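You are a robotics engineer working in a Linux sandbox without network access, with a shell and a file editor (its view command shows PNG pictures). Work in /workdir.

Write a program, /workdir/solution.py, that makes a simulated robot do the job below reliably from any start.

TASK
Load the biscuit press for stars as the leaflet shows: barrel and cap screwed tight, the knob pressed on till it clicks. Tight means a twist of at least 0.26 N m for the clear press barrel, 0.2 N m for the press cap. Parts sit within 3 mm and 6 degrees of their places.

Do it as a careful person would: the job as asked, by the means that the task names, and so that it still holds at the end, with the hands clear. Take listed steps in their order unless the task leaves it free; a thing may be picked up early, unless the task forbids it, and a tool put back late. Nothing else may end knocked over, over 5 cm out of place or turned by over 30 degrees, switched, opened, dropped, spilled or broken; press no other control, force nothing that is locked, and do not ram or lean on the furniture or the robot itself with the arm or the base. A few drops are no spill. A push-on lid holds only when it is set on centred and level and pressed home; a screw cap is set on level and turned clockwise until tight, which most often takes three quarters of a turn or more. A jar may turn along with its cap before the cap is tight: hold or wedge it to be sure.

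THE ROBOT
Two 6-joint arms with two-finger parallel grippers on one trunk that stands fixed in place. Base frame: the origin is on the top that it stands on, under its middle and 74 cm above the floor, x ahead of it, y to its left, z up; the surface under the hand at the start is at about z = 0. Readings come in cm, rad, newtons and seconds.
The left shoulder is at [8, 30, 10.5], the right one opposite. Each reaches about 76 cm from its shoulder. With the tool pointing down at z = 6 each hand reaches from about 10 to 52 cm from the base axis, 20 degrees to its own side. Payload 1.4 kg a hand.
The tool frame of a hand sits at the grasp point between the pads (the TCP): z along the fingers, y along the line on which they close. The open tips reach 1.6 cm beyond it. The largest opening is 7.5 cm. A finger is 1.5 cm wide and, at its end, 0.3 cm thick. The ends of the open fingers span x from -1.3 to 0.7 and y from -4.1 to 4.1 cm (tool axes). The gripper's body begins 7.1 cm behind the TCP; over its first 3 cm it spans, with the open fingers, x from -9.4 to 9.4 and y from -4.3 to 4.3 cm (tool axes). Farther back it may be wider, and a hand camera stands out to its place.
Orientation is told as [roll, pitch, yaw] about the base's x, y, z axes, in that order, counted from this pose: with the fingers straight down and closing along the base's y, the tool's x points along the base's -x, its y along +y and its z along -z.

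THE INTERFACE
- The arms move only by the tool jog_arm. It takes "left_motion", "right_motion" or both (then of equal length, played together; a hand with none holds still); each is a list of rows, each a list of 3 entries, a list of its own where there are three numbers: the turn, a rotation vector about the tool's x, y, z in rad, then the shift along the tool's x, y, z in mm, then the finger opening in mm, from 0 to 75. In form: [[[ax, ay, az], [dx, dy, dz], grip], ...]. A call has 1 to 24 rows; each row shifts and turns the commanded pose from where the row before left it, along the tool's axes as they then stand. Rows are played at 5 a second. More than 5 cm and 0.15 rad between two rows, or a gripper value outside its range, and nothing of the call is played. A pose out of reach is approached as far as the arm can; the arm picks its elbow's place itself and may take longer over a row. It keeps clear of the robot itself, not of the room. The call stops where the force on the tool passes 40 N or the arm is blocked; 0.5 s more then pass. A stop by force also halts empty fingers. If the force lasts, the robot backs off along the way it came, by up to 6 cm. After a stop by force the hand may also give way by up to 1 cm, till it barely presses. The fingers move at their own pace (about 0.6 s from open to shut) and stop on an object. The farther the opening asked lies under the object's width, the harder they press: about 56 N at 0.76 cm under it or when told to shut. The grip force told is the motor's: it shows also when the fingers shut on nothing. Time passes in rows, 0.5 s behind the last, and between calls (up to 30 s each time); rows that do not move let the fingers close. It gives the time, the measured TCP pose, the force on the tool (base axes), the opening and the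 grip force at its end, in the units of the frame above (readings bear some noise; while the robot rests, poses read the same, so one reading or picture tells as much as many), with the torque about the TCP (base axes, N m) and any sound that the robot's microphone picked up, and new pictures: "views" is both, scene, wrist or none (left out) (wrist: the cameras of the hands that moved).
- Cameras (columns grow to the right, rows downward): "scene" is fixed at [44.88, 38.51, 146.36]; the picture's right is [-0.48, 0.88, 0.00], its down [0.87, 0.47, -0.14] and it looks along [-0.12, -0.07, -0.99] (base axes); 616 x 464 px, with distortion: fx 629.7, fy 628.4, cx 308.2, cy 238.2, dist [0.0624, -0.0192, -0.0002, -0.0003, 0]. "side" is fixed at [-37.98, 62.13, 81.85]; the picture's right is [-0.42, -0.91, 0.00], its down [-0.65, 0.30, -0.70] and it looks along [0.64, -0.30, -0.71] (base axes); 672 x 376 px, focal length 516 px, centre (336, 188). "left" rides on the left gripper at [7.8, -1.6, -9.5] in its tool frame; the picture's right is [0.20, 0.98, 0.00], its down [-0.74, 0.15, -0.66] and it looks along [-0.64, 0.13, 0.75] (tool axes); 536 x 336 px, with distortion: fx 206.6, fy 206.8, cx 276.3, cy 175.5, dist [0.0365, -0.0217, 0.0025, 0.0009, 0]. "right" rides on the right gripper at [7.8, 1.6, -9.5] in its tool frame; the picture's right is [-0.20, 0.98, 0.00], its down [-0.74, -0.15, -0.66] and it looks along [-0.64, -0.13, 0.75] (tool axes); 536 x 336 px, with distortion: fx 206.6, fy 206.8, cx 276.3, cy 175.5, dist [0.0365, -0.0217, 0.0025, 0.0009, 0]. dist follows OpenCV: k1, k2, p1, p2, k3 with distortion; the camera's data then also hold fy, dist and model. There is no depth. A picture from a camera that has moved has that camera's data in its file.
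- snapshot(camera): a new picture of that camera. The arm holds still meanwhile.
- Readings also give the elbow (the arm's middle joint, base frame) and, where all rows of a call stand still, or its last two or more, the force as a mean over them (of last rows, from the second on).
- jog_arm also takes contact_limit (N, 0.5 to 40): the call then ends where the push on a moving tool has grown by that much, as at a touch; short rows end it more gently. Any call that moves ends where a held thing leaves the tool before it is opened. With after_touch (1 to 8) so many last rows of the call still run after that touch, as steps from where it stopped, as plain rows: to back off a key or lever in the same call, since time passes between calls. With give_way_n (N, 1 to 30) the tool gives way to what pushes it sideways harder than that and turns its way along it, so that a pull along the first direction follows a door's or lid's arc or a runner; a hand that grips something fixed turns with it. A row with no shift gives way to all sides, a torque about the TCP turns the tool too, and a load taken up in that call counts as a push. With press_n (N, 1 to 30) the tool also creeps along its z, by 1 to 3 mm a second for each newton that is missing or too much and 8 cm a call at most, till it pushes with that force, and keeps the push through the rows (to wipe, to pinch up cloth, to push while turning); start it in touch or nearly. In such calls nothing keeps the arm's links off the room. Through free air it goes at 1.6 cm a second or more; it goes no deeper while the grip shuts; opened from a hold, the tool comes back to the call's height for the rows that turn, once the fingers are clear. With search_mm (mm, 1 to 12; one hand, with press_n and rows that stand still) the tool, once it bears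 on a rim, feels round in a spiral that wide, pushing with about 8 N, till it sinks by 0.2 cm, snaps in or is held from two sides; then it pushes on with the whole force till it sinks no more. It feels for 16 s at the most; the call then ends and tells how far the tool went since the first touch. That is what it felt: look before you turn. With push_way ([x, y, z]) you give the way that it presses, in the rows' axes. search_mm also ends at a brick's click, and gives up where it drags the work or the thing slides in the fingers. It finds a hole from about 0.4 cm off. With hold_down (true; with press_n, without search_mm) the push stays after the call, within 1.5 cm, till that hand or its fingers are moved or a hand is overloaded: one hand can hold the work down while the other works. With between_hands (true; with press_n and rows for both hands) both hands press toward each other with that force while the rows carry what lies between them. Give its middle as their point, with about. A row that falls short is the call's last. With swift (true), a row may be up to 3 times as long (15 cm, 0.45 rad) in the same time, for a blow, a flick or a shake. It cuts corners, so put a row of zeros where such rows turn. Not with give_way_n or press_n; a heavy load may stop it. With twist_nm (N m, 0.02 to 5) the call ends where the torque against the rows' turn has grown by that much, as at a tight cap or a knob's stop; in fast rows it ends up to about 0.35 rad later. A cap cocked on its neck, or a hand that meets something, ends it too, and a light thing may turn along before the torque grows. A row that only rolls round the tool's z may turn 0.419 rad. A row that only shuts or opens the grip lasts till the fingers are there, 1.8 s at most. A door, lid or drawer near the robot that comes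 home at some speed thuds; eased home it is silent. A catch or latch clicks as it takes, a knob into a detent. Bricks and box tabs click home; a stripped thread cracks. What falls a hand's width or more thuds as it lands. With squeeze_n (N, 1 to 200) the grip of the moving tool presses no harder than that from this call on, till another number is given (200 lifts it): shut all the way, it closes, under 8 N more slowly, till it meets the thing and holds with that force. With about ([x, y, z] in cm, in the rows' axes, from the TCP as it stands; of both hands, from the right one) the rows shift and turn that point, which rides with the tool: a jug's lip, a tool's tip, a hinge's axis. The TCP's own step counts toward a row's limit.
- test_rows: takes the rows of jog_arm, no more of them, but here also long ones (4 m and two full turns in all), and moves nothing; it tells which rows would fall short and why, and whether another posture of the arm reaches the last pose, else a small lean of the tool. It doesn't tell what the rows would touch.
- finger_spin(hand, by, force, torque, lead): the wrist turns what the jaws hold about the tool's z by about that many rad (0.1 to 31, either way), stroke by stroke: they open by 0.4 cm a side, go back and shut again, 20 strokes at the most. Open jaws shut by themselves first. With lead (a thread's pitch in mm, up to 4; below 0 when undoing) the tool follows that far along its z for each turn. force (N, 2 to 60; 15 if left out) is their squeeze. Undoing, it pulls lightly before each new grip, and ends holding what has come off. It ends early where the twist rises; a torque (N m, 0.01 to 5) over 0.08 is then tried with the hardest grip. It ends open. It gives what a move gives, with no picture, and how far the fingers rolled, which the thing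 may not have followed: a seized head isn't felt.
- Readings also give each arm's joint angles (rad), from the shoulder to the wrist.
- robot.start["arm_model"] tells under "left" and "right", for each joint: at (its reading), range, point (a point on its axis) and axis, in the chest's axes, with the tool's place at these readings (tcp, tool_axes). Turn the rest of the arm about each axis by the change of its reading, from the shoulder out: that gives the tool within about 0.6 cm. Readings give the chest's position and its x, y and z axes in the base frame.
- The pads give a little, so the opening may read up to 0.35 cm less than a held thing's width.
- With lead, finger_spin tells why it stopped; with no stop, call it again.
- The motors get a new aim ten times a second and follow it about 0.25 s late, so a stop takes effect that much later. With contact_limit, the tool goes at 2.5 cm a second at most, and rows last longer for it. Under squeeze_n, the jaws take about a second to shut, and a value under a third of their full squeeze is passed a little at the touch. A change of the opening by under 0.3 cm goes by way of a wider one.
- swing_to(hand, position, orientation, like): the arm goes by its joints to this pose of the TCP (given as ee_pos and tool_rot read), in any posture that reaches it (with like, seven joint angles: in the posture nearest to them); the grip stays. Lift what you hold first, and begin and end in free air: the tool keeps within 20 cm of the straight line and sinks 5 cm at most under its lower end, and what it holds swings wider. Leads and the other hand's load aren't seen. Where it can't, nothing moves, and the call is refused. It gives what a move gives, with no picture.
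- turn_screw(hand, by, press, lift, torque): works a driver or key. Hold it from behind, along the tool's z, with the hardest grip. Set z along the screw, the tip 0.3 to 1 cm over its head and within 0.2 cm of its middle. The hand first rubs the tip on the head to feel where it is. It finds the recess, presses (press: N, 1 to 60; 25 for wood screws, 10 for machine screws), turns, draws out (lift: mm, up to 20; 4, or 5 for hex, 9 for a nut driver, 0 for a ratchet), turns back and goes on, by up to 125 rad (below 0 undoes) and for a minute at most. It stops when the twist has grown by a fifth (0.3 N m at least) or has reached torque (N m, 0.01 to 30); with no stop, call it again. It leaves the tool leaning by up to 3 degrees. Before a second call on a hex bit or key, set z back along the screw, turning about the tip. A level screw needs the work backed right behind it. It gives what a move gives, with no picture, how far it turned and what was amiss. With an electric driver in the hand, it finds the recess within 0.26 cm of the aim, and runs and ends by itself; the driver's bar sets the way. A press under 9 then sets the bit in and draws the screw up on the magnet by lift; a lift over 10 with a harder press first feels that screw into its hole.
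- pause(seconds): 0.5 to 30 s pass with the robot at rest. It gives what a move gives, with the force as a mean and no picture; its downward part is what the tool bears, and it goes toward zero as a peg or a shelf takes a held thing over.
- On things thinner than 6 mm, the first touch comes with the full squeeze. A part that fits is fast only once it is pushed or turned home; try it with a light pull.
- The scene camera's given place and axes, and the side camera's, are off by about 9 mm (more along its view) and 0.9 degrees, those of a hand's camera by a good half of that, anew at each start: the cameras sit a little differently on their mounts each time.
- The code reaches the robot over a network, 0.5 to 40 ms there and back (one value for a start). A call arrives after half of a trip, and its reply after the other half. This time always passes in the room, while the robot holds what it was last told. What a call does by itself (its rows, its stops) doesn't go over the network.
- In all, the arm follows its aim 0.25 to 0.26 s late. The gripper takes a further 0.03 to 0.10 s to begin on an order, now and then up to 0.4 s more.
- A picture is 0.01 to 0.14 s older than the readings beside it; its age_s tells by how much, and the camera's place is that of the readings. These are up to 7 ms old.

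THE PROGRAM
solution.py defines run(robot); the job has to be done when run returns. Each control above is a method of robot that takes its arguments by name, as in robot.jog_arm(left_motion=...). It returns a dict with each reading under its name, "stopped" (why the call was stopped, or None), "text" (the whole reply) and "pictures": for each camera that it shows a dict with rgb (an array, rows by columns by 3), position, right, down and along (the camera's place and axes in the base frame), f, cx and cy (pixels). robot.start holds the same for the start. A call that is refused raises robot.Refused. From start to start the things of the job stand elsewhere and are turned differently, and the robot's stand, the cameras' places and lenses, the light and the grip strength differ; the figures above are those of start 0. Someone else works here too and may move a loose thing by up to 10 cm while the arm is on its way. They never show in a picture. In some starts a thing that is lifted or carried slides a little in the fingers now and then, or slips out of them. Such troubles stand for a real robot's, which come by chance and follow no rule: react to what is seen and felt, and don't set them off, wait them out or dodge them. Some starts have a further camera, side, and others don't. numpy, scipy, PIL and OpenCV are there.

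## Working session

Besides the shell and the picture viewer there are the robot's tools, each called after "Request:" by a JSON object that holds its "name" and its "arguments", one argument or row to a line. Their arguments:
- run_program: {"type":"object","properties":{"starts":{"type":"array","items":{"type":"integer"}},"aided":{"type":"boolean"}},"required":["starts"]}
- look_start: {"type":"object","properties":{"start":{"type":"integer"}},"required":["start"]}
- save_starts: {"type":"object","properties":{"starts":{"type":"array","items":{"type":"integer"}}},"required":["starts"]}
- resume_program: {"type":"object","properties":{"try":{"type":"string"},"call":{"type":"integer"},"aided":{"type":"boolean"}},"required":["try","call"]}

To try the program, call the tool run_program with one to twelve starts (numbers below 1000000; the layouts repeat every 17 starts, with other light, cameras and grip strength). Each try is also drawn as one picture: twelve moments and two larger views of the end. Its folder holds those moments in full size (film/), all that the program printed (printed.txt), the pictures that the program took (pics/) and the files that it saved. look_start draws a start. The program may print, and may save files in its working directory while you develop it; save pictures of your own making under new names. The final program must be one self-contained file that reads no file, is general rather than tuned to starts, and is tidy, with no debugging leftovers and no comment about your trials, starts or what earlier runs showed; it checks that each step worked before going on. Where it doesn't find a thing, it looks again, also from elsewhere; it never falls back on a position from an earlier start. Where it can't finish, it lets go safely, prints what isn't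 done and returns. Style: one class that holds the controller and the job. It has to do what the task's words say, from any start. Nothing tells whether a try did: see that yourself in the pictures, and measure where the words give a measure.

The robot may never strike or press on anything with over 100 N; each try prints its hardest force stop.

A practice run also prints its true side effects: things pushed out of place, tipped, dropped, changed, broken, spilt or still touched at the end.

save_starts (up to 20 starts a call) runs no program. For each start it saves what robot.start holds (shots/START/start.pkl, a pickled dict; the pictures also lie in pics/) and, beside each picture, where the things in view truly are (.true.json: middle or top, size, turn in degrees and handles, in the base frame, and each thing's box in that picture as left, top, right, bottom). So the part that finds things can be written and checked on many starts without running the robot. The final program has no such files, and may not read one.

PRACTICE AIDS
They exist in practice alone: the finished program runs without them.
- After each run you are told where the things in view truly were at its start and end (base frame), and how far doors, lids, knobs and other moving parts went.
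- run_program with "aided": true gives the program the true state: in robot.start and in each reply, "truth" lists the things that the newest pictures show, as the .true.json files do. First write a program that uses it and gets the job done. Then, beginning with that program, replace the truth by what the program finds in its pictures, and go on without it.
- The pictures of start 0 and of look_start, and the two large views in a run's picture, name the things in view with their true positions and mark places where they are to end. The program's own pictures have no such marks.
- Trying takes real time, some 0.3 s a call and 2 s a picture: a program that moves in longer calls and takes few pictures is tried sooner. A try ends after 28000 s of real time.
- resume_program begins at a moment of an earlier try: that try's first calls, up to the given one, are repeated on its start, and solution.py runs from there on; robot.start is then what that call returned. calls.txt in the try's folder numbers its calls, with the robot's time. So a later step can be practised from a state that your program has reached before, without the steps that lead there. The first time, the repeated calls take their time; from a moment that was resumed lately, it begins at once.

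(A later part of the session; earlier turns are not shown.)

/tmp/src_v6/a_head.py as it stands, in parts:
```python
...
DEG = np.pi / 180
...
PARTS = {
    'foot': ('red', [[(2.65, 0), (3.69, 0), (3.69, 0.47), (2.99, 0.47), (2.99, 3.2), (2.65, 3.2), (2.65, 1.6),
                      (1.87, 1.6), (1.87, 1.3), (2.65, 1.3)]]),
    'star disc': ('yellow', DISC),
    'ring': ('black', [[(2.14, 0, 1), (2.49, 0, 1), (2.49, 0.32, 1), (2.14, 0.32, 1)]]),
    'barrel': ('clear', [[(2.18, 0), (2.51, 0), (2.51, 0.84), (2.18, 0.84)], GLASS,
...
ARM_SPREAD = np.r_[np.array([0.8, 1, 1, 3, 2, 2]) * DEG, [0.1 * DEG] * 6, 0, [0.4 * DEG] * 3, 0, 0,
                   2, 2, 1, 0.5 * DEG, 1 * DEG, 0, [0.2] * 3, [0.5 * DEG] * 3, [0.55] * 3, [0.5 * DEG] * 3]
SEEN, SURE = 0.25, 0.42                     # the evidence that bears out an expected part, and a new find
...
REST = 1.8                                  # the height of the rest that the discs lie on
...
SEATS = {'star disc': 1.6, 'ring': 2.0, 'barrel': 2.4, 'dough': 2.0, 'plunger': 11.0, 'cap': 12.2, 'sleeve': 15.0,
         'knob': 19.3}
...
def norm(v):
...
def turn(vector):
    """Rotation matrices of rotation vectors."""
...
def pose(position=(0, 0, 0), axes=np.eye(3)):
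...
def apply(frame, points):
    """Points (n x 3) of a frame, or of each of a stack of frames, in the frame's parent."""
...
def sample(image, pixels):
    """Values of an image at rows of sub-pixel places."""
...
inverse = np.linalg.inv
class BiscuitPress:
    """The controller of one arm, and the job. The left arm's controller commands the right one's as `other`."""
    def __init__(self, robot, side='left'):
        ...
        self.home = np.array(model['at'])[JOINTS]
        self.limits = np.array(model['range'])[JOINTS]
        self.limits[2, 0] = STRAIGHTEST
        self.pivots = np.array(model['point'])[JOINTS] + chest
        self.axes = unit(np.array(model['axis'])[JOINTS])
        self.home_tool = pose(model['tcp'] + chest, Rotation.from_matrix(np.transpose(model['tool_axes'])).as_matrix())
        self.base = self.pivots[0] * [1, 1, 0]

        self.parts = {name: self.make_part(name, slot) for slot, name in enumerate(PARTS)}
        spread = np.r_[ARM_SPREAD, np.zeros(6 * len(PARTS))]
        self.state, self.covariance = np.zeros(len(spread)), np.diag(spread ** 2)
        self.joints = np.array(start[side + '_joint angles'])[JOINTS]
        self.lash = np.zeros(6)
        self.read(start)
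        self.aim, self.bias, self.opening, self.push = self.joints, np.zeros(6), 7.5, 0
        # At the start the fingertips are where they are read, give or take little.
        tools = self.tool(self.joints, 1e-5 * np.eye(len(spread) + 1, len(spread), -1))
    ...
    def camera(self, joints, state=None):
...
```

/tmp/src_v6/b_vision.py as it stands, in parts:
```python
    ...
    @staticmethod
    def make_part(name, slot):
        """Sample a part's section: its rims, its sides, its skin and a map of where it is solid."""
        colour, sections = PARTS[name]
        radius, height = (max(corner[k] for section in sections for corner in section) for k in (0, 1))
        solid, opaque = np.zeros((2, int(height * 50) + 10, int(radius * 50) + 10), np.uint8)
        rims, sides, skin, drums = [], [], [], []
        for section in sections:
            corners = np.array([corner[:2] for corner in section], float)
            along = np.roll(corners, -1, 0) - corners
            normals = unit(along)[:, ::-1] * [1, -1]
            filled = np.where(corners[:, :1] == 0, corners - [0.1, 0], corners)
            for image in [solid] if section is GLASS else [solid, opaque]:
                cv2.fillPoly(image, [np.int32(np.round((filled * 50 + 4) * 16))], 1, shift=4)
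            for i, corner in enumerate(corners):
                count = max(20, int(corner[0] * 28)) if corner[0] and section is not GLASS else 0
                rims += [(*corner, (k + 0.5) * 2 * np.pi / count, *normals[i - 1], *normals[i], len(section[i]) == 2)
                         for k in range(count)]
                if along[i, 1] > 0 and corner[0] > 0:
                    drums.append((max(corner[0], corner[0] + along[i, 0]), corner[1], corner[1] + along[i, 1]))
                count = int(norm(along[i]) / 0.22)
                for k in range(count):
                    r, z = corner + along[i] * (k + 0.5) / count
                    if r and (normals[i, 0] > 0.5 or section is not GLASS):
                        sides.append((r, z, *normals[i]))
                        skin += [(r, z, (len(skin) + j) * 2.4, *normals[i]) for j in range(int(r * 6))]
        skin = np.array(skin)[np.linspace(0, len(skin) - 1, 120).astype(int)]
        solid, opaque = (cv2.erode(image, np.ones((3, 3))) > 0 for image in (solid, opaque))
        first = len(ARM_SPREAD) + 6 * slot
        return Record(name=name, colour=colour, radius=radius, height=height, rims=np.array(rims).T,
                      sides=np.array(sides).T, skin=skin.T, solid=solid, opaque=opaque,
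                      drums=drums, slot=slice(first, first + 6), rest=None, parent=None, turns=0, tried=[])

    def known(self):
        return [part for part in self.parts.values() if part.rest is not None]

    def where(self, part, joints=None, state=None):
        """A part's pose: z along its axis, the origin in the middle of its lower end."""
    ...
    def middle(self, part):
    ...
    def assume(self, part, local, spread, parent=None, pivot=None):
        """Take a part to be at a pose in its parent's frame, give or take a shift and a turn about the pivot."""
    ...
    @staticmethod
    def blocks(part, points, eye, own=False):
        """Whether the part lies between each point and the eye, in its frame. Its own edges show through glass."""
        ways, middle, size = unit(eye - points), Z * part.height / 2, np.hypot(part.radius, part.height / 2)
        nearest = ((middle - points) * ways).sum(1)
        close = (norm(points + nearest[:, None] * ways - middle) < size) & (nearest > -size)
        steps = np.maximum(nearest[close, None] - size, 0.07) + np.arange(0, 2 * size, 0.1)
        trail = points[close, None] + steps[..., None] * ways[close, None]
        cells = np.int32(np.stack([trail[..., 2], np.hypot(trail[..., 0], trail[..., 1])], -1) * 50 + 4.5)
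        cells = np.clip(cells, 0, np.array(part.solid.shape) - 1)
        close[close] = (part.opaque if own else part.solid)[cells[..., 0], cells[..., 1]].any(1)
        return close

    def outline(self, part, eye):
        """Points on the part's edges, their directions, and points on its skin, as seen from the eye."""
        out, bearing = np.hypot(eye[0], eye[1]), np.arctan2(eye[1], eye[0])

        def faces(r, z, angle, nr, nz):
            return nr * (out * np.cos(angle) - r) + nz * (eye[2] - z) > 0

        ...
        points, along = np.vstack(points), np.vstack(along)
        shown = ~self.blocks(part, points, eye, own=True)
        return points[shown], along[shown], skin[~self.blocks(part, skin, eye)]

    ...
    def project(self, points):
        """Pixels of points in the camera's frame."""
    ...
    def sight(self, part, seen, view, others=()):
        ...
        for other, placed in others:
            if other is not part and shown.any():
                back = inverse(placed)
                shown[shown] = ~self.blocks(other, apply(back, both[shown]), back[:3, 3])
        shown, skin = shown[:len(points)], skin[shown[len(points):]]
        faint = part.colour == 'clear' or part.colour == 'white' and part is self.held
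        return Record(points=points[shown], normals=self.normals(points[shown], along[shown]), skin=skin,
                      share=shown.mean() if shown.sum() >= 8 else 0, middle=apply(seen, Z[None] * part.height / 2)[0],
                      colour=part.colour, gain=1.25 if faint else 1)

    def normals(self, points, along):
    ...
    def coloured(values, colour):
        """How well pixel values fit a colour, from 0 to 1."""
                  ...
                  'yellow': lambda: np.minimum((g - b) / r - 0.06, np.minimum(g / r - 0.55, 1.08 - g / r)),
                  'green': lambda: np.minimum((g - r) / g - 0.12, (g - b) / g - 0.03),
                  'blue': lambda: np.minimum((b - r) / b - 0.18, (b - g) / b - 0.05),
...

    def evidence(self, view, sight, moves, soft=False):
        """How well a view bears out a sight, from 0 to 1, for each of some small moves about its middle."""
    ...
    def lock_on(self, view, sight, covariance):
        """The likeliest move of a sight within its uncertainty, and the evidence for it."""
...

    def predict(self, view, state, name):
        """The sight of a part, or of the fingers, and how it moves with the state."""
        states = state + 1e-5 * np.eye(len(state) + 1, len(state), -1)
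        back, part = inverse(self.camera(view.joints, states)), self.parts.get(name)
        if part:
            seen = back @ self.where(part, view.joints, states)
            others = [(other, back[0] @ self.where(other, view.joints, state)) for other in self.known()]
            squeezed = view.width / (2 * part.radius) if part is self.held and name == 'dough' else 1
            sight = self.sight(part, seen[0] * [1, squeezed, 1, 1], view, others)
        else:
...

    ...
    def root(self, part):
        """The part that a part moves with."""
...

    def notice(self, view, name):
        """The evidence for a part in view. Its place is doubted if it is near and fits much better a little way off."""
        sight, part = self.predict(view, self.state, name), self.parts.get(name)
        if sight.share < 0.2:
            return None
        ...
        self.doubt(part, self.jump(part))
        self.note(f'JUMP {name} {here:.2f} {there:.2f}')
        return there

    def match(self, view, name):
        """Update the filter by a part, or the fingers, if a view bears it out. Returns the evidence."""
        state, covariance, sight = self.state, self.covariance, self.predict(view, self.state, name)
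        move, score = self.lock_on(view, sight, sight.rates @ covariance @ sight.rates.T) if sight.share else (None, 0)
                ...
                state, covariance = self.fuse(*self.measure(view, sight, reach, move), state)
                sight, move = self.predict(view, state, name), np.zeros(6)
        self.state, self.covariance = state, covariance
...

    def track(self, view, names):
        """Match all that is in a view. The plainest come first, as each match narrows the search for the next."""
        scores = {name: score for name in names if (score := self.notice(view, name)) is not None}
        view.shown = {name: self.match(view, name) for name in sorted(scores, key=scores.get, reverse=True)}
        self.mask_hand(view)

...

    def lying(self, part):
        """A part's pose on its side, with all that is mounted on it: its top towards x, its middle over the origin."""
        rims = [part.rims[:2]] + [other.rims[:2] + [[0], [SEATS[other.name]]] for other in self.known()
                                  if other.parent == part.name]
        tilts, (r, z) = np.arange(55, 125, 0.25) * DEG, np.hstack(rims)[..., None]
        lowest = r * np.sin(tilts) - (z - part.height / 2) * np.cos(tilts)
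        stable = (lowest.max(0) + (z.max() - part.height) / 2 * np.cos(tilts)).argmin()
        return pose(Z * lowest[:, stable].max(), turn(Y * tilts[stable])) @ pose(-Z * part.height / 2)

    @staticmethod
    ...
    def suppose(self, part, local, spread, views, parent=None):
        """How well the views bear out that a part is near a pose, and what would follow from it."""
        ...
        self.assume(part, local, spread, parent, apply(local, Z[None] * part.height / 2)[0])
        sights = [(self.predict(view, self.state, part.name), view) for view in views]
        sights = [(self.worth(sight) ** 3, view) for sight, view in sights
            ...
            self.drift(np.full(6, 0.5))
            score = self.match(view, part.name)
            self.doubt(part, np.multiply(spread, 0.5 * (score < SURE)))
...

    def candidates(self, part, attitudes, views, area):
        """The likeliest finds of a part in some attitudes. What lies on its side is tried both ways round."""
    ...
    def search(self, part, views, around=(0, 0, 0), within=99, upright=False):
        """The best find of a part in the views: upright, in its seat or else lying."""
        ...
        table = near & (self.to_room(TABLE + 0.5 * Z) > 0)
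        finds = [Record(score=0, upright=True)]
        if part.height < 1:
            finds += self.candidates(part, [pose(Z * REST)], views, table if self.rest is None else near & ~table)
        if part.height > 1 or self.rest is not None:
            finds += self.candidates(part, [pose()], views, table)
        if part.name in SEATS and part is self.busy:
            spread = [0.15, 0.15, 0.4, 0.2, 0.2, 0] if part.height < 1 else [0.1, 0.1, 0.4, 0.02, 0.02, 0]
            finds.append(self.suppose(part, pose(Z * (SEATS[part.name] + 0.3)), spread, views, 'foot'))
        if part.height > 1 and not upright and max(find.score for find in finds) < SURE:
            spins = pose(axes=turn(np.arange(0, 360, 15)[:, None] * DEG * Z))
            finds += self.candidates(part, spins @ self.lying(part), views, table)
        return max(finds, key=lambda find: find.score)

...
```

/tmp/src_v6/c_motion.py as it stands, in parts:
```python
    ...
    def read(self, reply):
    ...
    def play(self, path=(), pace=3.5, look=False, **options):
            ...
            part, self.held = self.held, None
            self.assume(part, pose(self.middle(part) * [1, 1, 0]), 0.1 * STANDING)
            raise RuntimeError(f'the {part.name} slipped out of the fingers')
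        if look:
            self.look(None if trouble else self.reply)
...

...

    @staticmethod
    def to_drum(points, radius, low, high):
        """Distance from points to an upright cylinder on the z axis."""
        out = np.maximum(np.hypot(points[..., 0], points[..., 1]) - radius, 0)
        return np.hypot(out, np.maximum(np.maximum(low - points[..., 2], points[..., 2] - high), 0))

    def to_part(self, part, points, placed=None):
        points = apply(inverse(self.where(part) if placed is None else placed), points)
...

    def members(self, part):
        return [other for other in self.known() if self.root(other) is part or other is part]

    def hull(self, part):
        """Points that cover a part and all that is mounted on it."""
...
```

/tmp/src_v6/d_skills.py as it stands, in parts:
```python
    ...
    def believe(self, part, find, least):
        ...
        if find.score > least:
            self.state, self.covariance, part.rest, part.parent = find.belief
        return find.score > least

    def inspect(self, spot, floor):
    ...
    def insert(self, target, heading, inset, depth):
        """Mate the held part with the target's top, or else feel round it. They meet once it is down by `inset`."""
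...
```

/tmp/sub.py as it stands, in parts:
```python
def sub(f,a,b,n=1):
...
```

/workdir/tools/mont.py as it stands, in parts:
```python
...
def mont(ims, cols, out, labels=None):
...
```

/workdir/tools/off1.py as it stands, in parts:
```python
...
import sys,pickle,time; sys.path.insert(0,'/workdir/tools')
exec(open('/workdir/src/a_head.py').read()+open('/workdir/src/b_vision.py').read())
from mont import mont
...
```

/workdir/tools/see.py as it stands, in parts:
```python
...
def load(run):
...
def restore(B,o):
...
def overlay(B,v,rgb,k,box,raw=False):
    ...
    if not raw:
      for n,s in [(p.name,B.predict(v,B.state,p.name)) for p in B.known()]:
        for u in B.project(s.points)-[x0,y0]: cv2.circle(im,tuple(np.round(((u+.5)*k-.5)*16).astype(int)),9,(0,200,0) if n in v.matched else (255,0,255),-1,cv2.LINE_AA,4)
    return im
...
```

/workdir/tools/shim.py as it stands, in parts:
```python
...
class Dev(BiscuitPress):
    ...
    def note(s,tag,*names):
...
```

```bash
cd /workdir && cat > tools/skin.py <<'EOF'
import sys; sys.path.insert(0,'/workdir/tools')
from see import *
np.set_printoptions(precision=2,suppress=True,linewidth=220)
ims=[];lab=[]
for run in sys.argv[1:]:
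    L,B=load(run)
    idx=[i for i,o in enumerate(L) if 'snap' in o and o['snap']['side']=='left' and 'left' in (o.get('pictures') or {}) and o['snap']['parts'].get('sleeve',(0,0))[1]=='foot']
    ks=[idx[0]]+[i for i in idx if L[i]['snap']['parts']['knob'][1]=='hand' and 'plunger' in L[i]['snap']['shown']][:1]
    for i in ks:
        A,v,rgb=restore(B,L[i]); line=f'{run[5:]} {i}'
        for n in ('sleeve','plunger','cap'):
            s=A.predict(v,A.state,n)
            if s.share and len(s.skin):
                val=sample(v.image,A.project(s.skin)[None])[0]; sk=s.skin; s.skin=s.skin[:0]
                line+=f' | {n[:3]} sh{s.share:.2f} edge{A.evidence(v,s,np.zeros((1,6)))[0]:.2f} col{A.coloured(val,s.colour).mean():.2f} n{len(val)} {np.median(val,0).round()}'
        print(line)
        c=A.project(apply(inverse(A.camera(v.joints)),A.middle(A.parts['sleeve'])[None]))[0].astype(int); x0,y0=np.clip(c[0]-60,0,416),np.clip(c[1]-50,0,216)
        ims.append(overlay(A,v,rgb,2.5,(x0,y0,x0+120,y0+120),True)); lab.append(i)
mont(ims,6,'/workdir/out/m.png',lab)
EOF
python3 tools/skin.py runs/036_start205 runs/036_start207 runs/036_start212 runs/034_start10 runs/034_start11 runs/034_start12
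```

```text
036_start205 386 | sle sh0.87 edge0.41 col0.16 n38 [171.  65.   5.] | plu sh0.31 edge0.21 col0.48 n9 [158. 141. 123.] | cap sh0.79 edge0.81 col1.00 n42 [224.  63.  47.]
036_start205 409 | sle sh0.71 edge0.37 col0.33 n21 [179.  66.  12.] | plu sh0.35 edge0.49 col0.38 n9 [162. 131. 112.] | cap sh0.18 edge0.87 col1.00 n9 [232.  87.  75.]
036_start207 460 | sle sh0.70 edge0.52 col0.16 n38 [155.  51.   5.] | plu sh0.32 edge0.17 col0.76 n9 [150. 138. 130.] | cap sh0.74 edge0.81 col0.99 n41 [207.  70.  69.]
036_start207 470 | sle sh0.65 edge0.51 col0.46 n21 [147.  74.  26.] | plu sh0.34 edge0.54 col0.44 n9 [149. 118. 103.] | cap sh0.18 edge0.39 col0.91 n10 [218. 107. 107.]
036_start212 471 | sle sh0.87 edge0.30 col0.16 n38 [203.  67.   7.] | plu sh0.32 edge0.28 col0.69 n9 [173. 150. 135.] | cap sh0.79 edge0.74 col1.00 n42 [242.  85.  74.]
036_start212 501 | sle sh0.68 edge0.28 col0.29 n22 [208.  73.  14.] | plu sh0.35 edge0.42 col0.33 n9 [186. 145. 106.] | cap sh0.20 edge0.83 col1.00 n9 [246.  93.  83.]
034_start10 425 | sle sh0.87 edge0.57 col0.16 n38 [202.  77.  11.] | plu sh0.32 edge0.15 col0.76 n9 [185. 167. 161.] | cap sh0.79 edge0.79 col1.00 n42 [245.  90.  84.]
034_start10 437 | sle sh0.77 edge0.61 col0.17 n33 [211.  61.  11.] | plu sh0.34 edge0.47 col0.60 n9 [185. 163. 152.] | cap sh0.28 edge0.75 col1.00 n11 [241.  99.  97.]
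034_start11 436 | sle sh0.86 edge0.48 col0.22 n38 [185.  92.  14.] | plu sh0.31 edge0.39 col0.67 n9 [163. 149. 147.] | cap sh0.53 edge0.74 col1.00 n28 [245.  80.  71.]
034_start11 447 | sle sh0.65 edge0.51 col0.42 n28 [213.  94.  24.] | plu sh0.32 edge0.66 col0.74 n8 [204. 192. 184.] | cap sh0.14 edge0.90 col1.00 n6 [249. 110.  99.]
034_start12 373 | sle sh0.86 edge0.49 col0.15 n38 [160.  67.   7.] | plu sh0.31 edge0.44 col0.76 n9 [152. 134. 129.] | cap sh0.79 edge0.81 col1.00 n42 [208.  54.  43.]
034_start12 382 | sle sh0.62 edge0.42 col0.33 n25 [181.  59.  17.] | plu sh0.31 edge0.55 col0.59 n9 [165. 149. 140.] | cap sh0.14 edge0.83 col1.00 n7 [218.  65.  49.]
```

View /workdir/out/m.png

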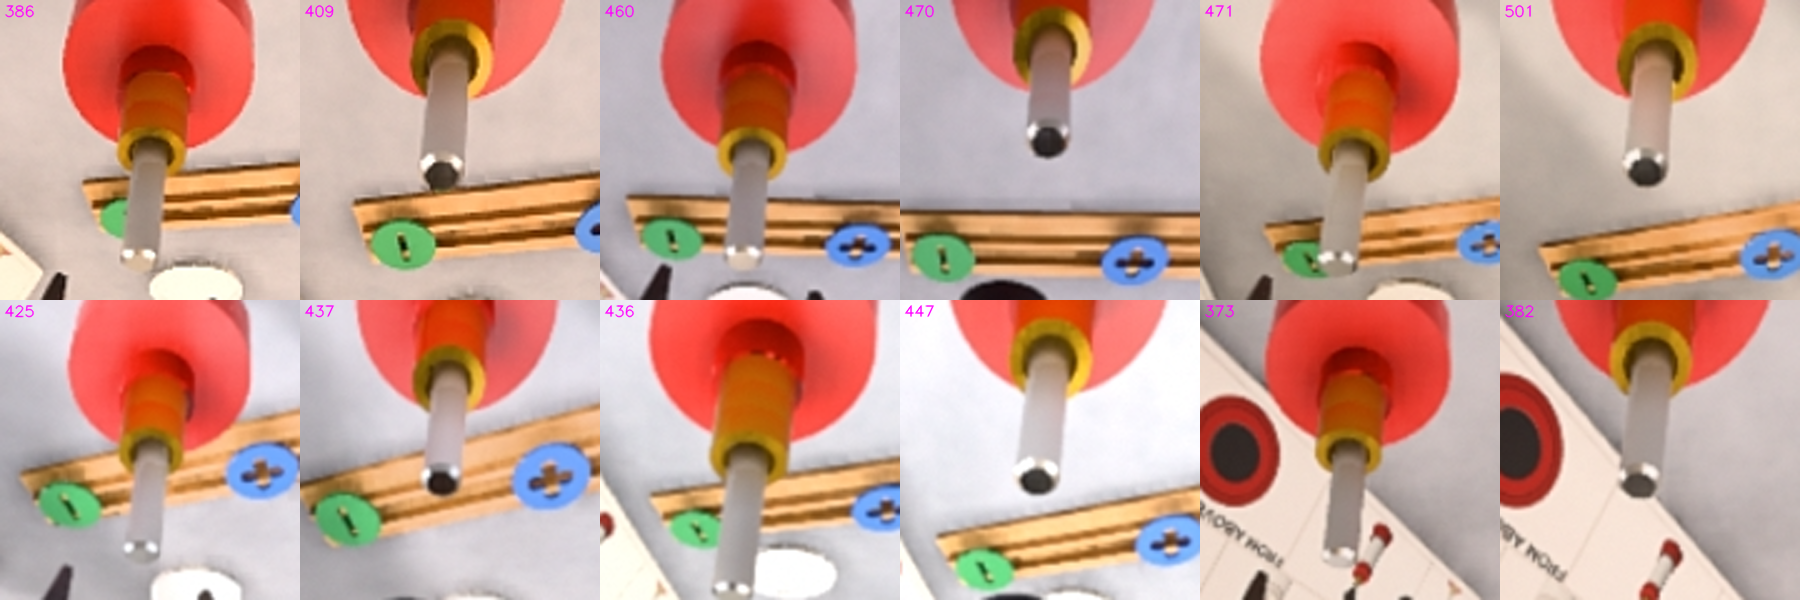

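```bash
cd /workdir && cat > tools/slips.py <<'EOF'
import sys; sys.path.insert(0,'/workdir/tools')
from see import *
import re
np.set_printoptions(precision=1,suppress=True,linewidth=220)
N={'foot':'press foot','ring':'sealing ring','barrel':'clear press barrel','dough':'roll of chilled dough','cap':'press cap','sleeve':'brass stop sleeve','knob':'palm knob'}
for run in sys.argv[1:]:
    try: t=open(run+'/dev.txt').read()
    except Exception: continue
    S=re.findall(r'\[(\d+)\] FAILED the (.*?) slipped',t)
    if not S: continue
    L,B=load(run)
    for i,n in S:
        i=int(i); nm=N.get(n,n)
        def tr(rng):
            for k in rng:
                for x in L[k].get('truth') or []:
                    if x['name']==nm and L[k].get('pictures'): return x
        a=tr(range(i-1,0,-1)); b=tr(range(min(i+2,len(L)-1),len(L)))
        print(run[5:],i,n,'from',np.array(a['centre']),'hand at stop',np.array(L[i]['left_ee_pos']),'lands',b and (np.array(b['centre']),b['tilt']))
EOF
python3 tools/slips.py runs/032_* runs/033_* runs/034_* runs/036_*; grep -i -n "knob" runs/035_start212/printed.txt | head; ls runs/035_start212 | head -20
```

```text
032_start7 556 sleeve from [31.4 26.5  3.5] hand at stop [31.1 13.5 17.7] lands (array([30.4, 21.7,  1. ]), 90)
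032_start7 574 sleeve from [30.3 21.7  3.3] hand at stop [26.5 35.1  3.6] lands (array([28.3, 30.3,  1. ]), 90)
032_start7 634 sleeve from [26.6 34.   3.2] hand at stop [27.4 34.   4.8] lands (array([27.5, 34.2,  1. ]), 90)
033_start0 32 foot from [26.4 36.1  1.6] hand at stop [26.3 36.2  5.4] lands (array([26.6, 36.4,  1.6]), 0)
033_start2 422 sleeve from [26.8 31.3  3.8] hand at stop [31.6 17.8 25.3] lands (array([38.3, 23. ,  1.1]), 180)
033_start2 435 sleeve from [38.3 23.   1.1] hand at stop [37.9 23.2  4.2] lands (array([38. , 23.1,  1.1]), 180)
034_start10 402 sleeve from [11.8 15.4  1.1] hand at stop [11.5 15.2  4.5] lands (array([11.8, 15.3,  1.1]), 0)
036_start206 224 dough from [67.6  6.9  4.5] hand at stop [67.6  7.  11.2] lands (array([67. ,  7. ,  4.5]), 0)
036_start206 275 plunger from [16.1 17.7  7.3] hand at stop [36.6 28.3 22.7] lands (array([33.5, 11.6,  1.4]), 101)
036_start207 82 barrel from [35.1 30.4  7.7] hand at stop [34.  15.4 15.7] lands (array([35.5, 25.5,  5.5]), 0)
036_start212 32 foot from [30.5 37.3  4. ] hand at stop [20.6 11.1  5.1] lands (array([20.6, 11.9,  1.6]), 0)
036_start212 258 plunger from [33.4 15.6  7. ] hand at stop [28.6 12.8 22.1] lands (array([33.9, 15.8,  5. ]), 0)
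036_start212 273 plunger from [33.9 15.9  7. ] hand at stop [29.9 13.4 22. ] lands (array([34.2, 18.1,  5. ]), 0)
036_start212 482 knob from [22.1 34.   4.1] hand at stop [29.3 23.7 25. ] lands (array([25.5, 32.2,  1.7]), 0)
3:Trying the knob again because the knob slipped out of the fingers.
4:Stopped because the foot is nowhere to be seen. Not done: knob.
calls.txt
film
film.png
pics
printed.txt
solution.py
```

```bash
cd /workdir && grep -n -i "thud\|left the tool" runs/035_start212/calls.txt | cut -c1-250 | head; sed -n 1,3p runs/035_start212/calls.txt | cut -c1-250; cat runs/035_start212/printed.txt | cut -c1-300; python3 - <<'EOF'
import json,glob
for f in glob.glob('/workdir/shots/8/pics/*scene*.true.json'):
    for t in json.load(open(f))['things']: print(t['name'],t.get('centre'),t.get('size'))
EOF
```

```text
1 1.1 s jog_arm
2 2.6 s jog_arm
3 4.2 s jog_arm
The barrel is tight, by a twist of 0.60 N m.
The cap is tight, by a twist of 0.61 N m.
Trying the knob again because the knob slipped out of the fingers.
Stopped because the foot is nowhere to be seen. Not done: knob.
press foot [30.6, 37.3, 1.6] [7.4, 7.4, 3.2]
star disc [52.2, 16.1, 2.0] [4.9, 4.9, 0.4]
sealing ring [52.0, 30.9, 2.0] [5.0, 5.0, 0.4]
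roll of chilled dough [42.0, 27.5, 4.5] [4.1, 4.1, 9.0]
plunger [33.6, 15.5, 5.0] [4.2, 4.2, 9.9]
brass stop sleeve [38.0, 33.5, 1.1] [2.0, 2.0, 2.2]
clear press barrel [23.1, 24.0, 5.5] [5.2, 5.2, 11.0]
press cap [33.7, 24.1, 1.4] [6.0, 6.0, 2.8]
palm knob [22.2, 34.0, 1.7] [4.0, 4.0, 3.4]
clover disc [52.1, 23.5, 2.0] [4.9, 4.9, 0.4]
disc rest [52.1, 19.8, 0.9] [29.0, 6.0, 1.8]
leaflet [43.0, -10.6, 13.3] [42.0, 19.3, 26.5]
ribbon disc [52.3, 8.7, 2.0] [4.9, 4.9, 0.4]
dough dish [63.0, 15.5, 0.5] [9.2, 9.2, 0.9]
```

View /workdir/runs/035_start212/film.png

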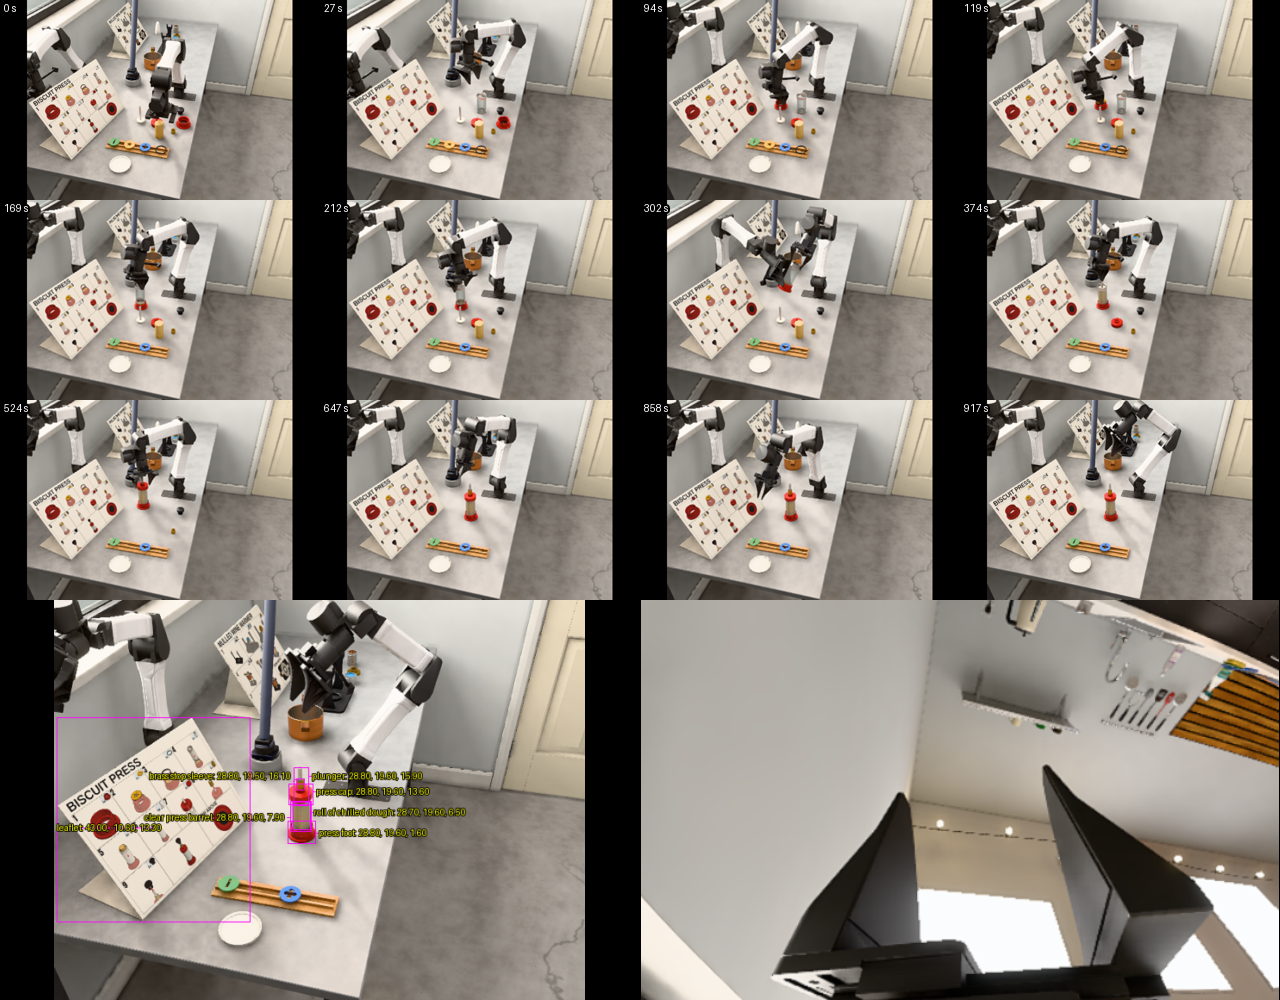

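```bash
cd /workdir && python3 - <<'EOF'
exec(open('/tmp/sub.py').read())
V='b_vision.py'
sub(V,'''    def make_part(name, slot):
        """Sample a part's section: its rims, its sides, its skin and a map of where it is solid."""
        colour, sections = PARTS[name]
        radius, height = (max(corner[k] for section in sections for corner in section) for k in (0, 1))
        solid, opaque = np.zeros((2, int(height * 50) + 10, int(radius * 50) + 10), np.uint8)
        rims, sides, skin, drums = [], [], [], []
        for section in sections:
            corners = np.array([corner[:2] for corner in section], float)
            along''','''    def make_part(*names):
        """Sample a part's section, with any others in their seats on it: rims, sides, skin and where it is solid."""
        colour, pitch = PARTS[names[0]][0], 0.22 if len(names) == 1 else 0.5
        pieces = [(section, np.array([corner[:2] for corner in section]) + [0, SEATS[name] if k else 0.0], name)
                  for k, name in enumerate(names) for section in PARTS[name][1]]
        radius, height = np.vstack([piece[1] for piece in pieces]).max(0)
        solid, opaque = np.zeros((2, int(height * 50) + 10, int(radius * 50) + 10), np.uint8)
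        rims, sides, skin, drums = [], [], [], []
        for section, corners, name in pieces:
            along''')
sub(V,'''count = max(20, int(corner[0] * 28)) if''','''count = int(max(4.4, corner[0] * 6.16) / pitch) if''')
sub(V,'''count = int(norm(along[i]) / 0.22)''','''count = int(norm(along[i]) / pitch + (len(names) > 1) / 2)''')
sub(V,'''                        skin += [(r, z, (len(skin) + j) * 2.4, *normals[i]) for j in range(int(r * 6))]
''','''                        skin += [(r, z, (len(skin) + j) * 2.4, *normals[i])
                                 for j in range(int(r * 6) * (PARTS[name][0] == colour))]
''')
sub(V,'''        first = len(ARM_SPREAD) + 6 * slot
        return Record(name=name, colour=colour, radius=radius, height=height, rims=np.array(rims).T,
                      sides=np.array(sides).T, skin=skin.T, solid=solid, opaque=opaque,
                      drums=drums, slot=slice(first, first + 6), rest=None, parent=None, turns=0, tried=[])

    def known(self):
        return [part for part in self.parts.values() if part.rest is not None]
''','''        first = len(ARM_SPREAD) + 6 * list(PARTS).index(names[0])
        return Record(name=names[0], names=names, colour=colour, radius=radius, height=height, rims=np.array(rims).T,
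                      sides=np.array(sides).T, skin=skin.T, solid=solid, opaque=opaque, drums=drums,
                      slot=slice(first, first + 6), rest=None, parent=None, turns=0, tried=[], done=False, mishaps=0)

    def known(self):
        return [part for part in self.parts.values() if part.rest is not None]

    def members(self, part):
        """A part and all that is mounted on it, from the bottom up."""
        return [part] + [other for other in self.known() if other.parent == part.name]

    def whole(self, part):
        """The same as one body, for seeing it from afar."""
        return self.make_part(*[member.name for member in self.members(part)])
''')
sub('c_motion.py','''    def members(self, part):
        return [other for other in self.known() if self.root(other) is part or other is part]

''','')
sub('a_head.py','''{name: self.make_part(name, slot) for slot, name in enumerate(PARTS)}''','''{name: self.make_part(name) for name in PARTS}''')
sub(V,'''            if other is not part and shown.any():
                back = inverse(placed)
                shown[shown] = ~self.blocks(other, apply(back, both[shown]), back[:3, 3])
        shown, skin = shown[:len(points)], skin[shown[len(points):]]
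''','''            if shown.any():
                back = inverse(placed)
                shown[shown] = ~self.blocks(other, apply(back, both[shown]), back[:3, 3], part.name == 'dough')
        shown, skin = shown[:len(points)], skin[shown[len(points):]]
        mirroring = part.name == 'sleeve' and part.parent == 'foot'      # brass on the red cap
''')
sub(V,'''colour=part.colour, gain''','''colour='orange' if mirroring else part.colour, gain''')
sub(V,'''                  'green': lambda''','''                  'orange': lambda: np.minimum((g - b) / r - 0.09, 1.08 - g / r),
                  'green': lambda''')
sub(V,'''    def blocks(part, points, eye, own=False):
        """Whether the part lies between each point and the eye, in its frame. Its own edges show through glass."""''','''    def blocks(part, points, eye, through_glass=False):
        """Whether the part lies between each point and the eye, in its frame."""''')
sub(V,'part.opaque if own else','part.opaque if through_glass else')
sub(V,'eye, own=True)','eye, through_glass=True)')
sub(V,'''    def predict(self, view, state, name):
        """The sight of a part, or of the fingers, and how it moves with the state."""''','''    def predict(self, view, state, part):
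        """The sight of a part, or else of the fingers, and how it moves with the state."""''')
sub(V,'''        back, part = inverse(self.camera(view.joints, states)), self.parts.get(name)
''','''        back = inverse(self.camera(view.joints, states))
''')
sub(V,'''            others = [(other, back[0] @ self.where(other, view.joints, state)) for other in self.known()]
            squeezed = view.width / (2 * part.radius) if part is self.held and name == 'dough' else 1''','''            others = [(other, back[0] @ self.where(other, view.joints, state)) for other in self.known()
                      if other.name not in part.names]
            squeezed = view.width / (2 * part.radius) if part is self.held and part.name == 'dough' else 1''')
sub(V,'''    def notice(self, view, name):''','''    def notice(self, view, part):''')
sub(V,'''        sight, part = self.predict(view, self.state, name), self.parts.get(name)
''','''        sight = self.predict(view, self.state, part)
''')
sub(V,"self.note(f'JUMP {name} ","self.note(f'JUMP {part.name} ")
sub(V,'''    def match(self, view, name):''','''    def match(self, view, part):''')
sub(V,'''self.covariance, self.predict(view, self.state, name)''','''self.covariance, self.predict(view, self.state, part)''')
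sub(V,'''self.predict(view, state, name), np.zeros(6)''','''self.predict(view, state, part), np.zeros(6)''')
sub(V,'''        scores = {name: score for name in names if (score := self.notice(view, name)) is not None}
        view.shown = {name: self.match(view, name) for name in sorted(scores, key=scores.get, reverse=True)}
''','''        scores = {name: score for name in names if (score := self.notice(view, self.parts.get(name))) is not None}
        names = sorted(scores, key=scores.get, reverse=True)
        view.shown = {name: self.match(view, self.parts.get(name)) for name in names}
''')
sub(V,'''    def lying(self, part):
        """A part's pose on its side, with all that is mounted on it: its top towards x, its middle over the origin."""
        rims = [part.rims[:2]] + [other.rims[:2] + [[0], [SEATS[other.name]]] for other in self.known()
                                  if other.parent == part.name]
        tilts, (r, z) = np.arange(55, 125, 0.25) * DEG, np.hstack(rims)[..., None]
        lowest = r * np.sin(tilts) - (z - part.height / 2) * np.cos(tilts)
        stable = (lowest.max(0) + (z.max() - part.height) / 2 * np.cos(tilts)).argmin()
        return pose(Z * lowest[:, stable].max(), turn(Y * tilts[stable])) @ pose(-Z * part.height / 2)
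''','''    @staticmethod
    def lying(part):
        """A part's pose on its side: its top towards x, its middle over the origin."""
        tilts, (r, z) = np.arange(55, 125, 0.25) * DEG, part.rims[:2, :, None]
        heights = (r * np.sin(tilts) - (z - part.height / 2) * np.cos(tilts)).max(0)
        return pose(Z * heights.min(), turn(Y * tilts[heights.argmin()])) @ pose(-Z * part.height / 2)
''')
sub('d_skills.py','@ self.lying(part)','@ self.lying(self.whole(part))')
sub(V,'self.predict(view, self.state, part.name)','self.predict(view, self.state, part)')
sub(V,'self.match(view, part.name)','self.match(view, part)')
sub(V,'''        finds = [Record(score=0, upright=True)]
        if part.height < 1:
            finds += self.candidates(part, [pose(Z * REST)], views, table if self.rest is None else near & ~table)
        if part.height > 1 or self.rest is not None:
            finds += self.candidates(part, [pose()], views, table)
        if part.name in SEATS and part is self.busy:
            spread = [0.15, 0.15, 0.4, 0.2, 0.2, 0] if part.height < 1 else [0.1, 0.1, 0.4, 0.02, 0.02, 0]
            finds.append(self.suppose(part, pose(Z * (SEATS[part.name] + 0.3)), spread, views, 'foot'))
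        if part.height > 1 and not upright and max(find.score for find in finds) < SURE:
            spins = pose(axes=turn(np.arange(0, 360, 15)[:, None] * DEG * Z))
            finds += self.candidates(part, spins @ self.lying(part), views, table)
''','''        body, finds = self.whole(part), [Record(score=0, upright=True)]
        if part.height < 1:
            finds += self.candidates(body, [pose(Z * REST)], views, table if self.rest is None else near & ~table)
        if part.height > 1 or self.rest is not None:
            finds += self.candidates(body, [pose()], views, table)
        if part.name in SEATS and (part is self.busy or part.parent == 'foot'):
            spread = [0.15, 0.15, 0.4, 0.2, 0.2, 0] if part.height < 1 else [0.1, 0.1, 0.4, 0.02, 0.02, 0]
            finds.append(self.suppose(body, pose(Z * (SEATS[part.name] + 0.3)), spread, views, 'foot'))
        if part.height > 1 and not upright and max(find.score for find in finds) < SURE:
            spins = pose(axes=turn(np.arange(0, 360, 15)[:, None] * DEG * Z))
            finds += self.candidates(body, spins @ self.lying(body), views, table)
''')
EOF
sed -i 's/B.predict(v,B.state,p.name)/B.predict(v,B.state,p)/' tools/see.py
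cat > /tmp/cmp.py <<'EOF'
import numpy as np,glob
def L(d):
    g={}; exec(''.join(open(f).read() for f in sorted(glob.glob(d+'/[a-z]_*.py'))),g); return g
a,b=L('/tmp/src_v6'),L('/workdir/src')
for k,n in enumerate(a['PARTS']):
    p,q=a['BiscuitPress'].make_part(n,k),b['BiscuitPress'].make_part(n)
    print(n,p.rims.shape,q.rims.shape,p.sides.shape==q.sides.shape,np.allclose(p.skin,q.skin),p.slot==q.slot,(p.solid==q.solid).all())
import time; t=time.time(); q=b['BiscuitPress'].make_part(*list(a['GRIPS'])); print(q.rims.shape,q.sides.shape,q.height,time.time()-t)
EOF
python3 /tmp/cmp.py; grep -n "find\|FAILED" runs/036_start206/dev.txt | tail -22 | cut -c1-150; grep -n "find\|FAILED" runs/036_start212/dev.txt | tail -16 | cut -c1-150
```

```text
foot (8, 772) (8, 772) True True True True
star disc (8, 136) (8, 136) True True True True
ring (8, 256) (8, 256) True True True True
barrel (8, 532) (8, 532) True True True True
dough (8, 214) (8, 214) True True True True
plunger (8, 178) (8, 178) True True True True
cap (8, 272) (8, 272) True True True True
sleeve (8, 96) (8, 96) True True True True
knob (8, 260) (8, 260) True True True True
ribbon disc (8, 136) (8, 136) True True True True
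clover disc (8, 136) (8, 136) True True True True
(8, 1177) (4, 164) 22.7 0.005806446075439453
27:[97] find ring 0.67 [36.82 32.09  3.14] [36.9, 32.2, 2.9]
52:[224] FAILED the dough slipped out of the fingers F=[-1 1 -1] w=1.8 ['stopped in row 3 (left hand): the held thing left the tool; the commanded pos
54:[226] find foot 0.00  [36.4, 32.4, 1.6]
55:[230] find foot 0.56 [36.55 32.27  1.59] [36.4, 32.4, 1.6]
56:[230] find dough 0.62 [66.77  6.68  4.5 ] [67.0, 7.0, 4.5]
68:[275] FAILED the plunger slipped out of the fingers F=[1 -0 0] w=0.01 ['heard: thud', 'stopped in row 12 (left hand): the held thing left the tool;
69:[277] find foot 0.00  [36.4, 32.4, 1.6]
70:[281] find foot 0.00  [36.4, 32.4, 1.6]
71:[285] find foot 0.00  [36.4, 32.4, 1.6]
72:[289] find foot 0.04 [34.4  35.2   3.58] [36.4, 32.4, 1.6]
73:[293] find foot 0.00  [36.4, 32.4, 1.6]
74:[297] find foot 0.14 [35.6  32.8   3.58] [36.4, 32.4, 1.6]
75:[301] find foot 0.14 [19.86 -5.94  3.58] [36.4, 32.4, 1.6]
76:[305] find foot 0.00  [36.4, 32.4, 1.6]
77:[309] find foot 0.22 [18.86 -5.64  3.58] [36.4, 32.4, 1.6]
78:[313] find foot 0.00  [36.4, 32.4, 1.6]
79:[317] find foot 0.25 [19.4  -6.52  3.58] [36.4, 32.4, 1.6]
80:[321] find foot 0.00  [36.4, 32.4, 1.6]
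81:[325] find foot 0.40 [19.64 -6.45  3.58] [36.4, 32.4, 1.6]
82:[329] find foot 0.00  [36.4, 32.4, 1.6]
83:[334] find foot 0.00  [36.4, 32.4, 1.6]
87:[341] find foot 0.00  [36.4, 32.4, 1.6]
66:[264] find plunger 0.52 [34.61 15.56  4.94] [33.9, 15.8, 5.0]
68:[273] FAILED the plunger slipped out of the fingers F=[-0 0 0] w=0.09 ['stopped in row 8 (left hand): the held thing left the tool; the commanded p
69:[275] find foot 0.00  [19.9, 13.1, 1.6]
70:[279] find foot 0.58 [20.54 12.5   1.6 ] [19.9, 13.1, 1.6]
71:[279] find plunger 0.51 [34.81 17.8   4.94] [34.2, 18.1, 5.0]
111:[482] FAILED the knob slipped out of the fingers F=[-1 -1 2] w=0.03 ['heard: thud', 'stopped in row 13 (left hand): the held thing left the tool; 
112:[484] find foot 0.27 [35.85 16.59  3.63] [28.6, 19.8, 1.6]
113:[488] find foot 0.00  [28.6, 19.8, 1.6]
114:[492] find foot 0.45 [29.11 19.43  1.59] [28.6, 19.8, 1.6]
115:[492] find knob 0.76 [25.67 31.63  1.7 ] [25.5, 32.2, 1.7]
120:[502] FAILED the foot is not where it was F=[-1 1 -1] w=3.79 | knob [31.4 18.6 24.9] t0 d[0.52 -0.35 0.07] t0.5 ev0.72 | foot [28.6 19.8 1.6] t0 d
121:[503] find foot 0.35 [32.81 18.7   3.63] [28.6, 19.8, 1.6]
122:[507] find foot 0.49 [29.11 19.47  1.59] [28.6, 19.8, 1.6]
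126:[511] FAILED the foot is not where it was F=[-1 0 -1] w=3.79 | knob [31.4 18.5 24.8] t0 d[0.45 -0.37 0.08] t0.7 ev0.72 | foot [28.6 19.8 1.6] t0 d
127:[512] find foot 0.32 [32.97 18.25  3.63] [28.6, 19.8, 1.6]
128:[516] find foot 0.48 [29.08 19.41  1.59] [28.6, 19.8, 1.6]
```

```bash
cd /workdir && python3 - <<'EOF'
exec(open('/tmp/sub.py').read())
V='b_vision.py'
sub(V,'''                      slot=slice(first, first + 6), rest=None, parent=None, turns=0, tried=[], done=False, mishaps=0)
''','''                      slot=slice(first, first + 6), rest=None, parent=None, turns=0, tried=[], mishaps=0,
                      lost=False, done=False)
''')
sub(V,"if part.rest is not None]","if part.rest is not None and not part.lost]")
sub('d_skills.py','''            self.state, self.covariance, part.rest, part.parent = find.belief
''','''            self.state, self.covariance, part.rest, part.parent = find.belief
            part.lost = False
''')
sub('c_motion.py','''            self.assume(part, pose(self.middle(part) * [1, 1, 0]), 0.1 * STANDING)
''','''            self.assume(part, pose(self.middle(part) * [1, 1, 0]), 0.1 * STANDING)
            part.lost = True
''')
EOF
cat > tools/find.py <<'EOF'
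# find.py RUN part lostpart call... : search in the views of an inspect that ended at that call
import sys,time; sys.path.insert(0,'/workdir/tools')
from see import *
np.set_printoptions(precision=2,suppress=True,linewidth=220)
BiscuitPress.note=lambda s,*a:None
L,B=load(sys.argv[1]); name=sys.argv[2]
N={'foot':'press foot','ring':'sealing ring','barrel':'clear press barrel','dough':'roll of chilled dough','cap':'press cap','sleeve':'brass stop sleeve','knob':'palm knob'}
ok=[i for i,o in enumerate(L) if 'snap' in o and o['snap']['side']=='left' and 'left' in (o.get('pictures') or {})]
T={t['name']:t for o in L[:18] for t in o.get('truth') or []}
c=T['disc rest']; B.rest=pose([*c['centre'][:2],0],turn(Z*c['yaw']*DEG)); c=T['leaflet']; B.leaflet=pose([*c['centre'][:2],0],turn(Z*(c['yaw']+180)*DEG))@pose([0,9.65,0],turn(X*35.5*DEG))
for call in map(int,sys.argv[4:]):
    idx=[i for i in ok if i<=call][-2:]; views=[restore(B,L[i])[1] for i in idx]
    B.covariance=np.diag(np.r_[ARM_SPREAD*np.r_[[0.03]*6,[1]*6,[0.03]*24],np.zeros(6*len(PARTS))]**2)
    for p in B.parts.values(): p.lost=p.name==sys.argv[3]
    p=B.parts[name]; tr=[t for k in range(call,0,-1) for t in L[k].get('truth') or [] if t['name']==N.get(name,name) and L[k].get('pictures')][0]
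    t=time.time(); B.busy=p; f=B.search(p,views,B.middle(p),25)
    print(idx,[m.name[:4] for m in B.members(p)],'%.2f'%f.score,getattr(f,'place',0),f.upright,'parent',getattr(f,'belief',[0]*4)[3],'true',tr['centre'],tr['tilt'],'%.0fs'%(time.time()-t),flush=True)
EOF
export OMP_NUM_THREADS=1 OPENBLAS_NUM_THREADS=1
(python3 tools/find.py runs/036_start206 foot plunger 230 281 285 289 293 297 > /tmp/o1 2>&1 &  python3 tools/find.py runs/036_start212 foot knob 264 279 488 492 507 516 > /tmp/o2 2>&1; wait); cat /tmp/o1 /tmp/o2
```

```text
[228, 230] ['foot', 'star', 'ring', 'barr'] 0.56 [36.46 32.3   6.7 ] True parent None true [36.4, 32.4, 1.6] 0 1s
[279, 281] ['foot', 'star', 'ring', 'barr', 'doug'] 0.50 [36.42 32.26  6.7 ] True parent None true [36.4, 32.4, 1.6] 0 1s
[283, 285] ['foot', 'star', 'ring', 'barr', 'doug'] 0.51 [36.45 32.37  6.71] True parent None true [36.4, 32.4, 1.6] 0 1s
[287, 289] ['foot', 'star', 'ring', 'barr', 'doug'] 0.49 [36.46 32.3   6.7 ] True parent None true [36.4, 32.4, 1.6] 0 1s
[291, 293] ['foot', 'star', 'ring', 'barr', 'doug'] 0.51 [36.6  32.23  6.7 ] True parent None true [36.4, 32.4, 1.6] 0 1s
[295, 297] ['foot', 'star', 'ring', 'barr', 'doug'] 0.53 [36.56 32.32  6.7 ] True parent None true [36.4, 32.4, 1.6] 0 1s
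[262, 264] ['foot', 'star', 'ring', 'barr', 'doug'] 0.54 [20.55 12.58  6.7 ] True parent None true [19.9, 13.1, 1.6] 0 1s
[277, 279] ['foot', 'star', 'ring', 'barr', 'doug'] 0.53 [20.54 12.57  6.7 ] True parent None true [19.9, 13.1, 1.6] 0 1s
[486, 488] ['foot', 'star', 'ring', 'barr', 'doug', 'plun', 'cap', 'slee'] 0.45 [28.95 19.48 10.44] True parent None true [28.6, 19.8, 1.6] 0 1s
[490, 492] ['foot', 'star', 'ring', 'barr', 'doug', 'plun', 'cap', 'slee'] 0.48 [29.04 19.48 10.43] True parent None true [28.6, 19.8, 1.6] 0 1s
[505, 507] ['foot', 'star', 'ring', 'barr', 'doug', 'plun', 'cap', 'slee'] 0.47 [29.05 19.52 10.44] True parent None true [28.6, 19.8, 1.6] 0 1s
[514, 516] ['foot', 'star', 'ring', 'barr', 'doug', 'plun', 'cap', 'slee'] 0.50 [29.01 19.49 10.44] True parent None true [28.6, 19.8, 1.6] 0 1s
```

```bash
cd /workdir && cat > tools/whole.py <<'EOF'
# whole.py RUN call... : composite overlay, coloured by each point's edge evidence
import sys,time; sys.path.insert(0,'/workdir/tools')
from see import *
BiscuitPress.note=lambda s,*a:None
ims=[];lab=[]
for spec in sys.argv[1:]:
  run,calls=spec.split(':'); L,B=load(run)
  for i in map(int,calls.split(',')):
    A,v,rgb=restore(B,L[i]); A.covariance=np.diag(np.r_[ARM_SPREAD*np.r_[[0.03]*6,[1]*6,[0.03]*24],np.zeros(6*len(PARTS))]**2)
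    for p in A.parts.values(): p.lost=p.parent is None and p.name in('plunger','knob')
    foot=A.parts['foot']; body=A.whole(foot); f=A.suppose(body,A.where(foot),0.3*STANDING,[v]); A.state,A.covariance,body.rest,_=f.belief; foot.rest=body.rest
    s=A.predict(v,A.state,body); px=A.project(s.points); g=sample(v.grain,px[None])[0]; nx,ny=s.normals.T; e=g[:,0]*(nx*nx-ny*ny)+g[:,1]*2*nx*ny
    d=A.predict(v,A.state,A.parts['dough']); de=A.lock_on(v,d,d.rates@A.covariance@d.rates.T)[1] if d.share else 0
    print(i,'%.2f'%f.score,'edges %.2f'%e.mean(),len(e),'col %.2f'%A.coloured(sample(v.image,A.project(s.skin)[None]),'red').mean(),len(s.skin),'share %.2f'%s.share,'dough %.2f share %.2f'%(de,d.share),np.median(sample(v.image,A.project(d.skin)[None])[0],0) if len(d.skin) else '')
    c=px.mean(0).astype(int); x0,y0=np.clip(c[0]-70,0,396),np.clip(c[1]-80,0,176); k=3
    im=cv2.resize(rgb[y0:y0+160,x0:x0+140,::-1],None,fx=k,fy=k,interpolation=cv2.INTER_CUBIC)
    for u,q in zip(px-[x0,y0],e): cv2.circle(im,tuple(np.round(((u+.5)*k-.5)*16).astype(int)),20,(0,200,0) if q>.35 else (255,0,255),-1,cv2.LINE_AA,4)
    ims.append(im); lab.append(i)
mont(ims,4,'/workdir/out/m.png',lab)
EOF
python3 tools/whole.py runs/036_start206:228,230,279,281 runs/036_start212:486,488,490,492
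```

```text
228 0.56 edges 0.56 357 col 0.92 26 share 1.00 dough 0.80 share 0.66 [159.11053 145.9407   95.8425 ]
230 0.51 edges 0.55 355 col 1.00 27 share 1.00 dough 0.76 share 0.36 [165.35147 144.8218   92.47581]
279 0.49 edges 0.57 341 col 0.92 26 share 1.00 dough 0.27 share 0.68 [139.85287 138.29399 121.55758]
281 0.49 edges 0.54 333 col 0.99 26 share 1.00 dough 0.33 share 0.65 [146.02725  139.00446  116.963135]
486 0.43 edges 0.49 203 col 1.00 19 share 0.56 dough 0.33 share 0.25 [220.65833 191.12576 162.578  ]
488 0.44 edges 0.42 191 col 0.99 15 share 0.51 dough 0.46 share 0.25 [124.3629  101.25773  73.47508]
490 0.43 edges 0.47 361 col 0.98 28 share 0.99 dough 0.40 share 0.49 [228.17628 192.15262 149.03485]
492 0.48 edges 0.53 366 col 0.99 28 share 1.00 dough 0.48 share 0.47 [129.26149 105.63598  79.3755 ]
```

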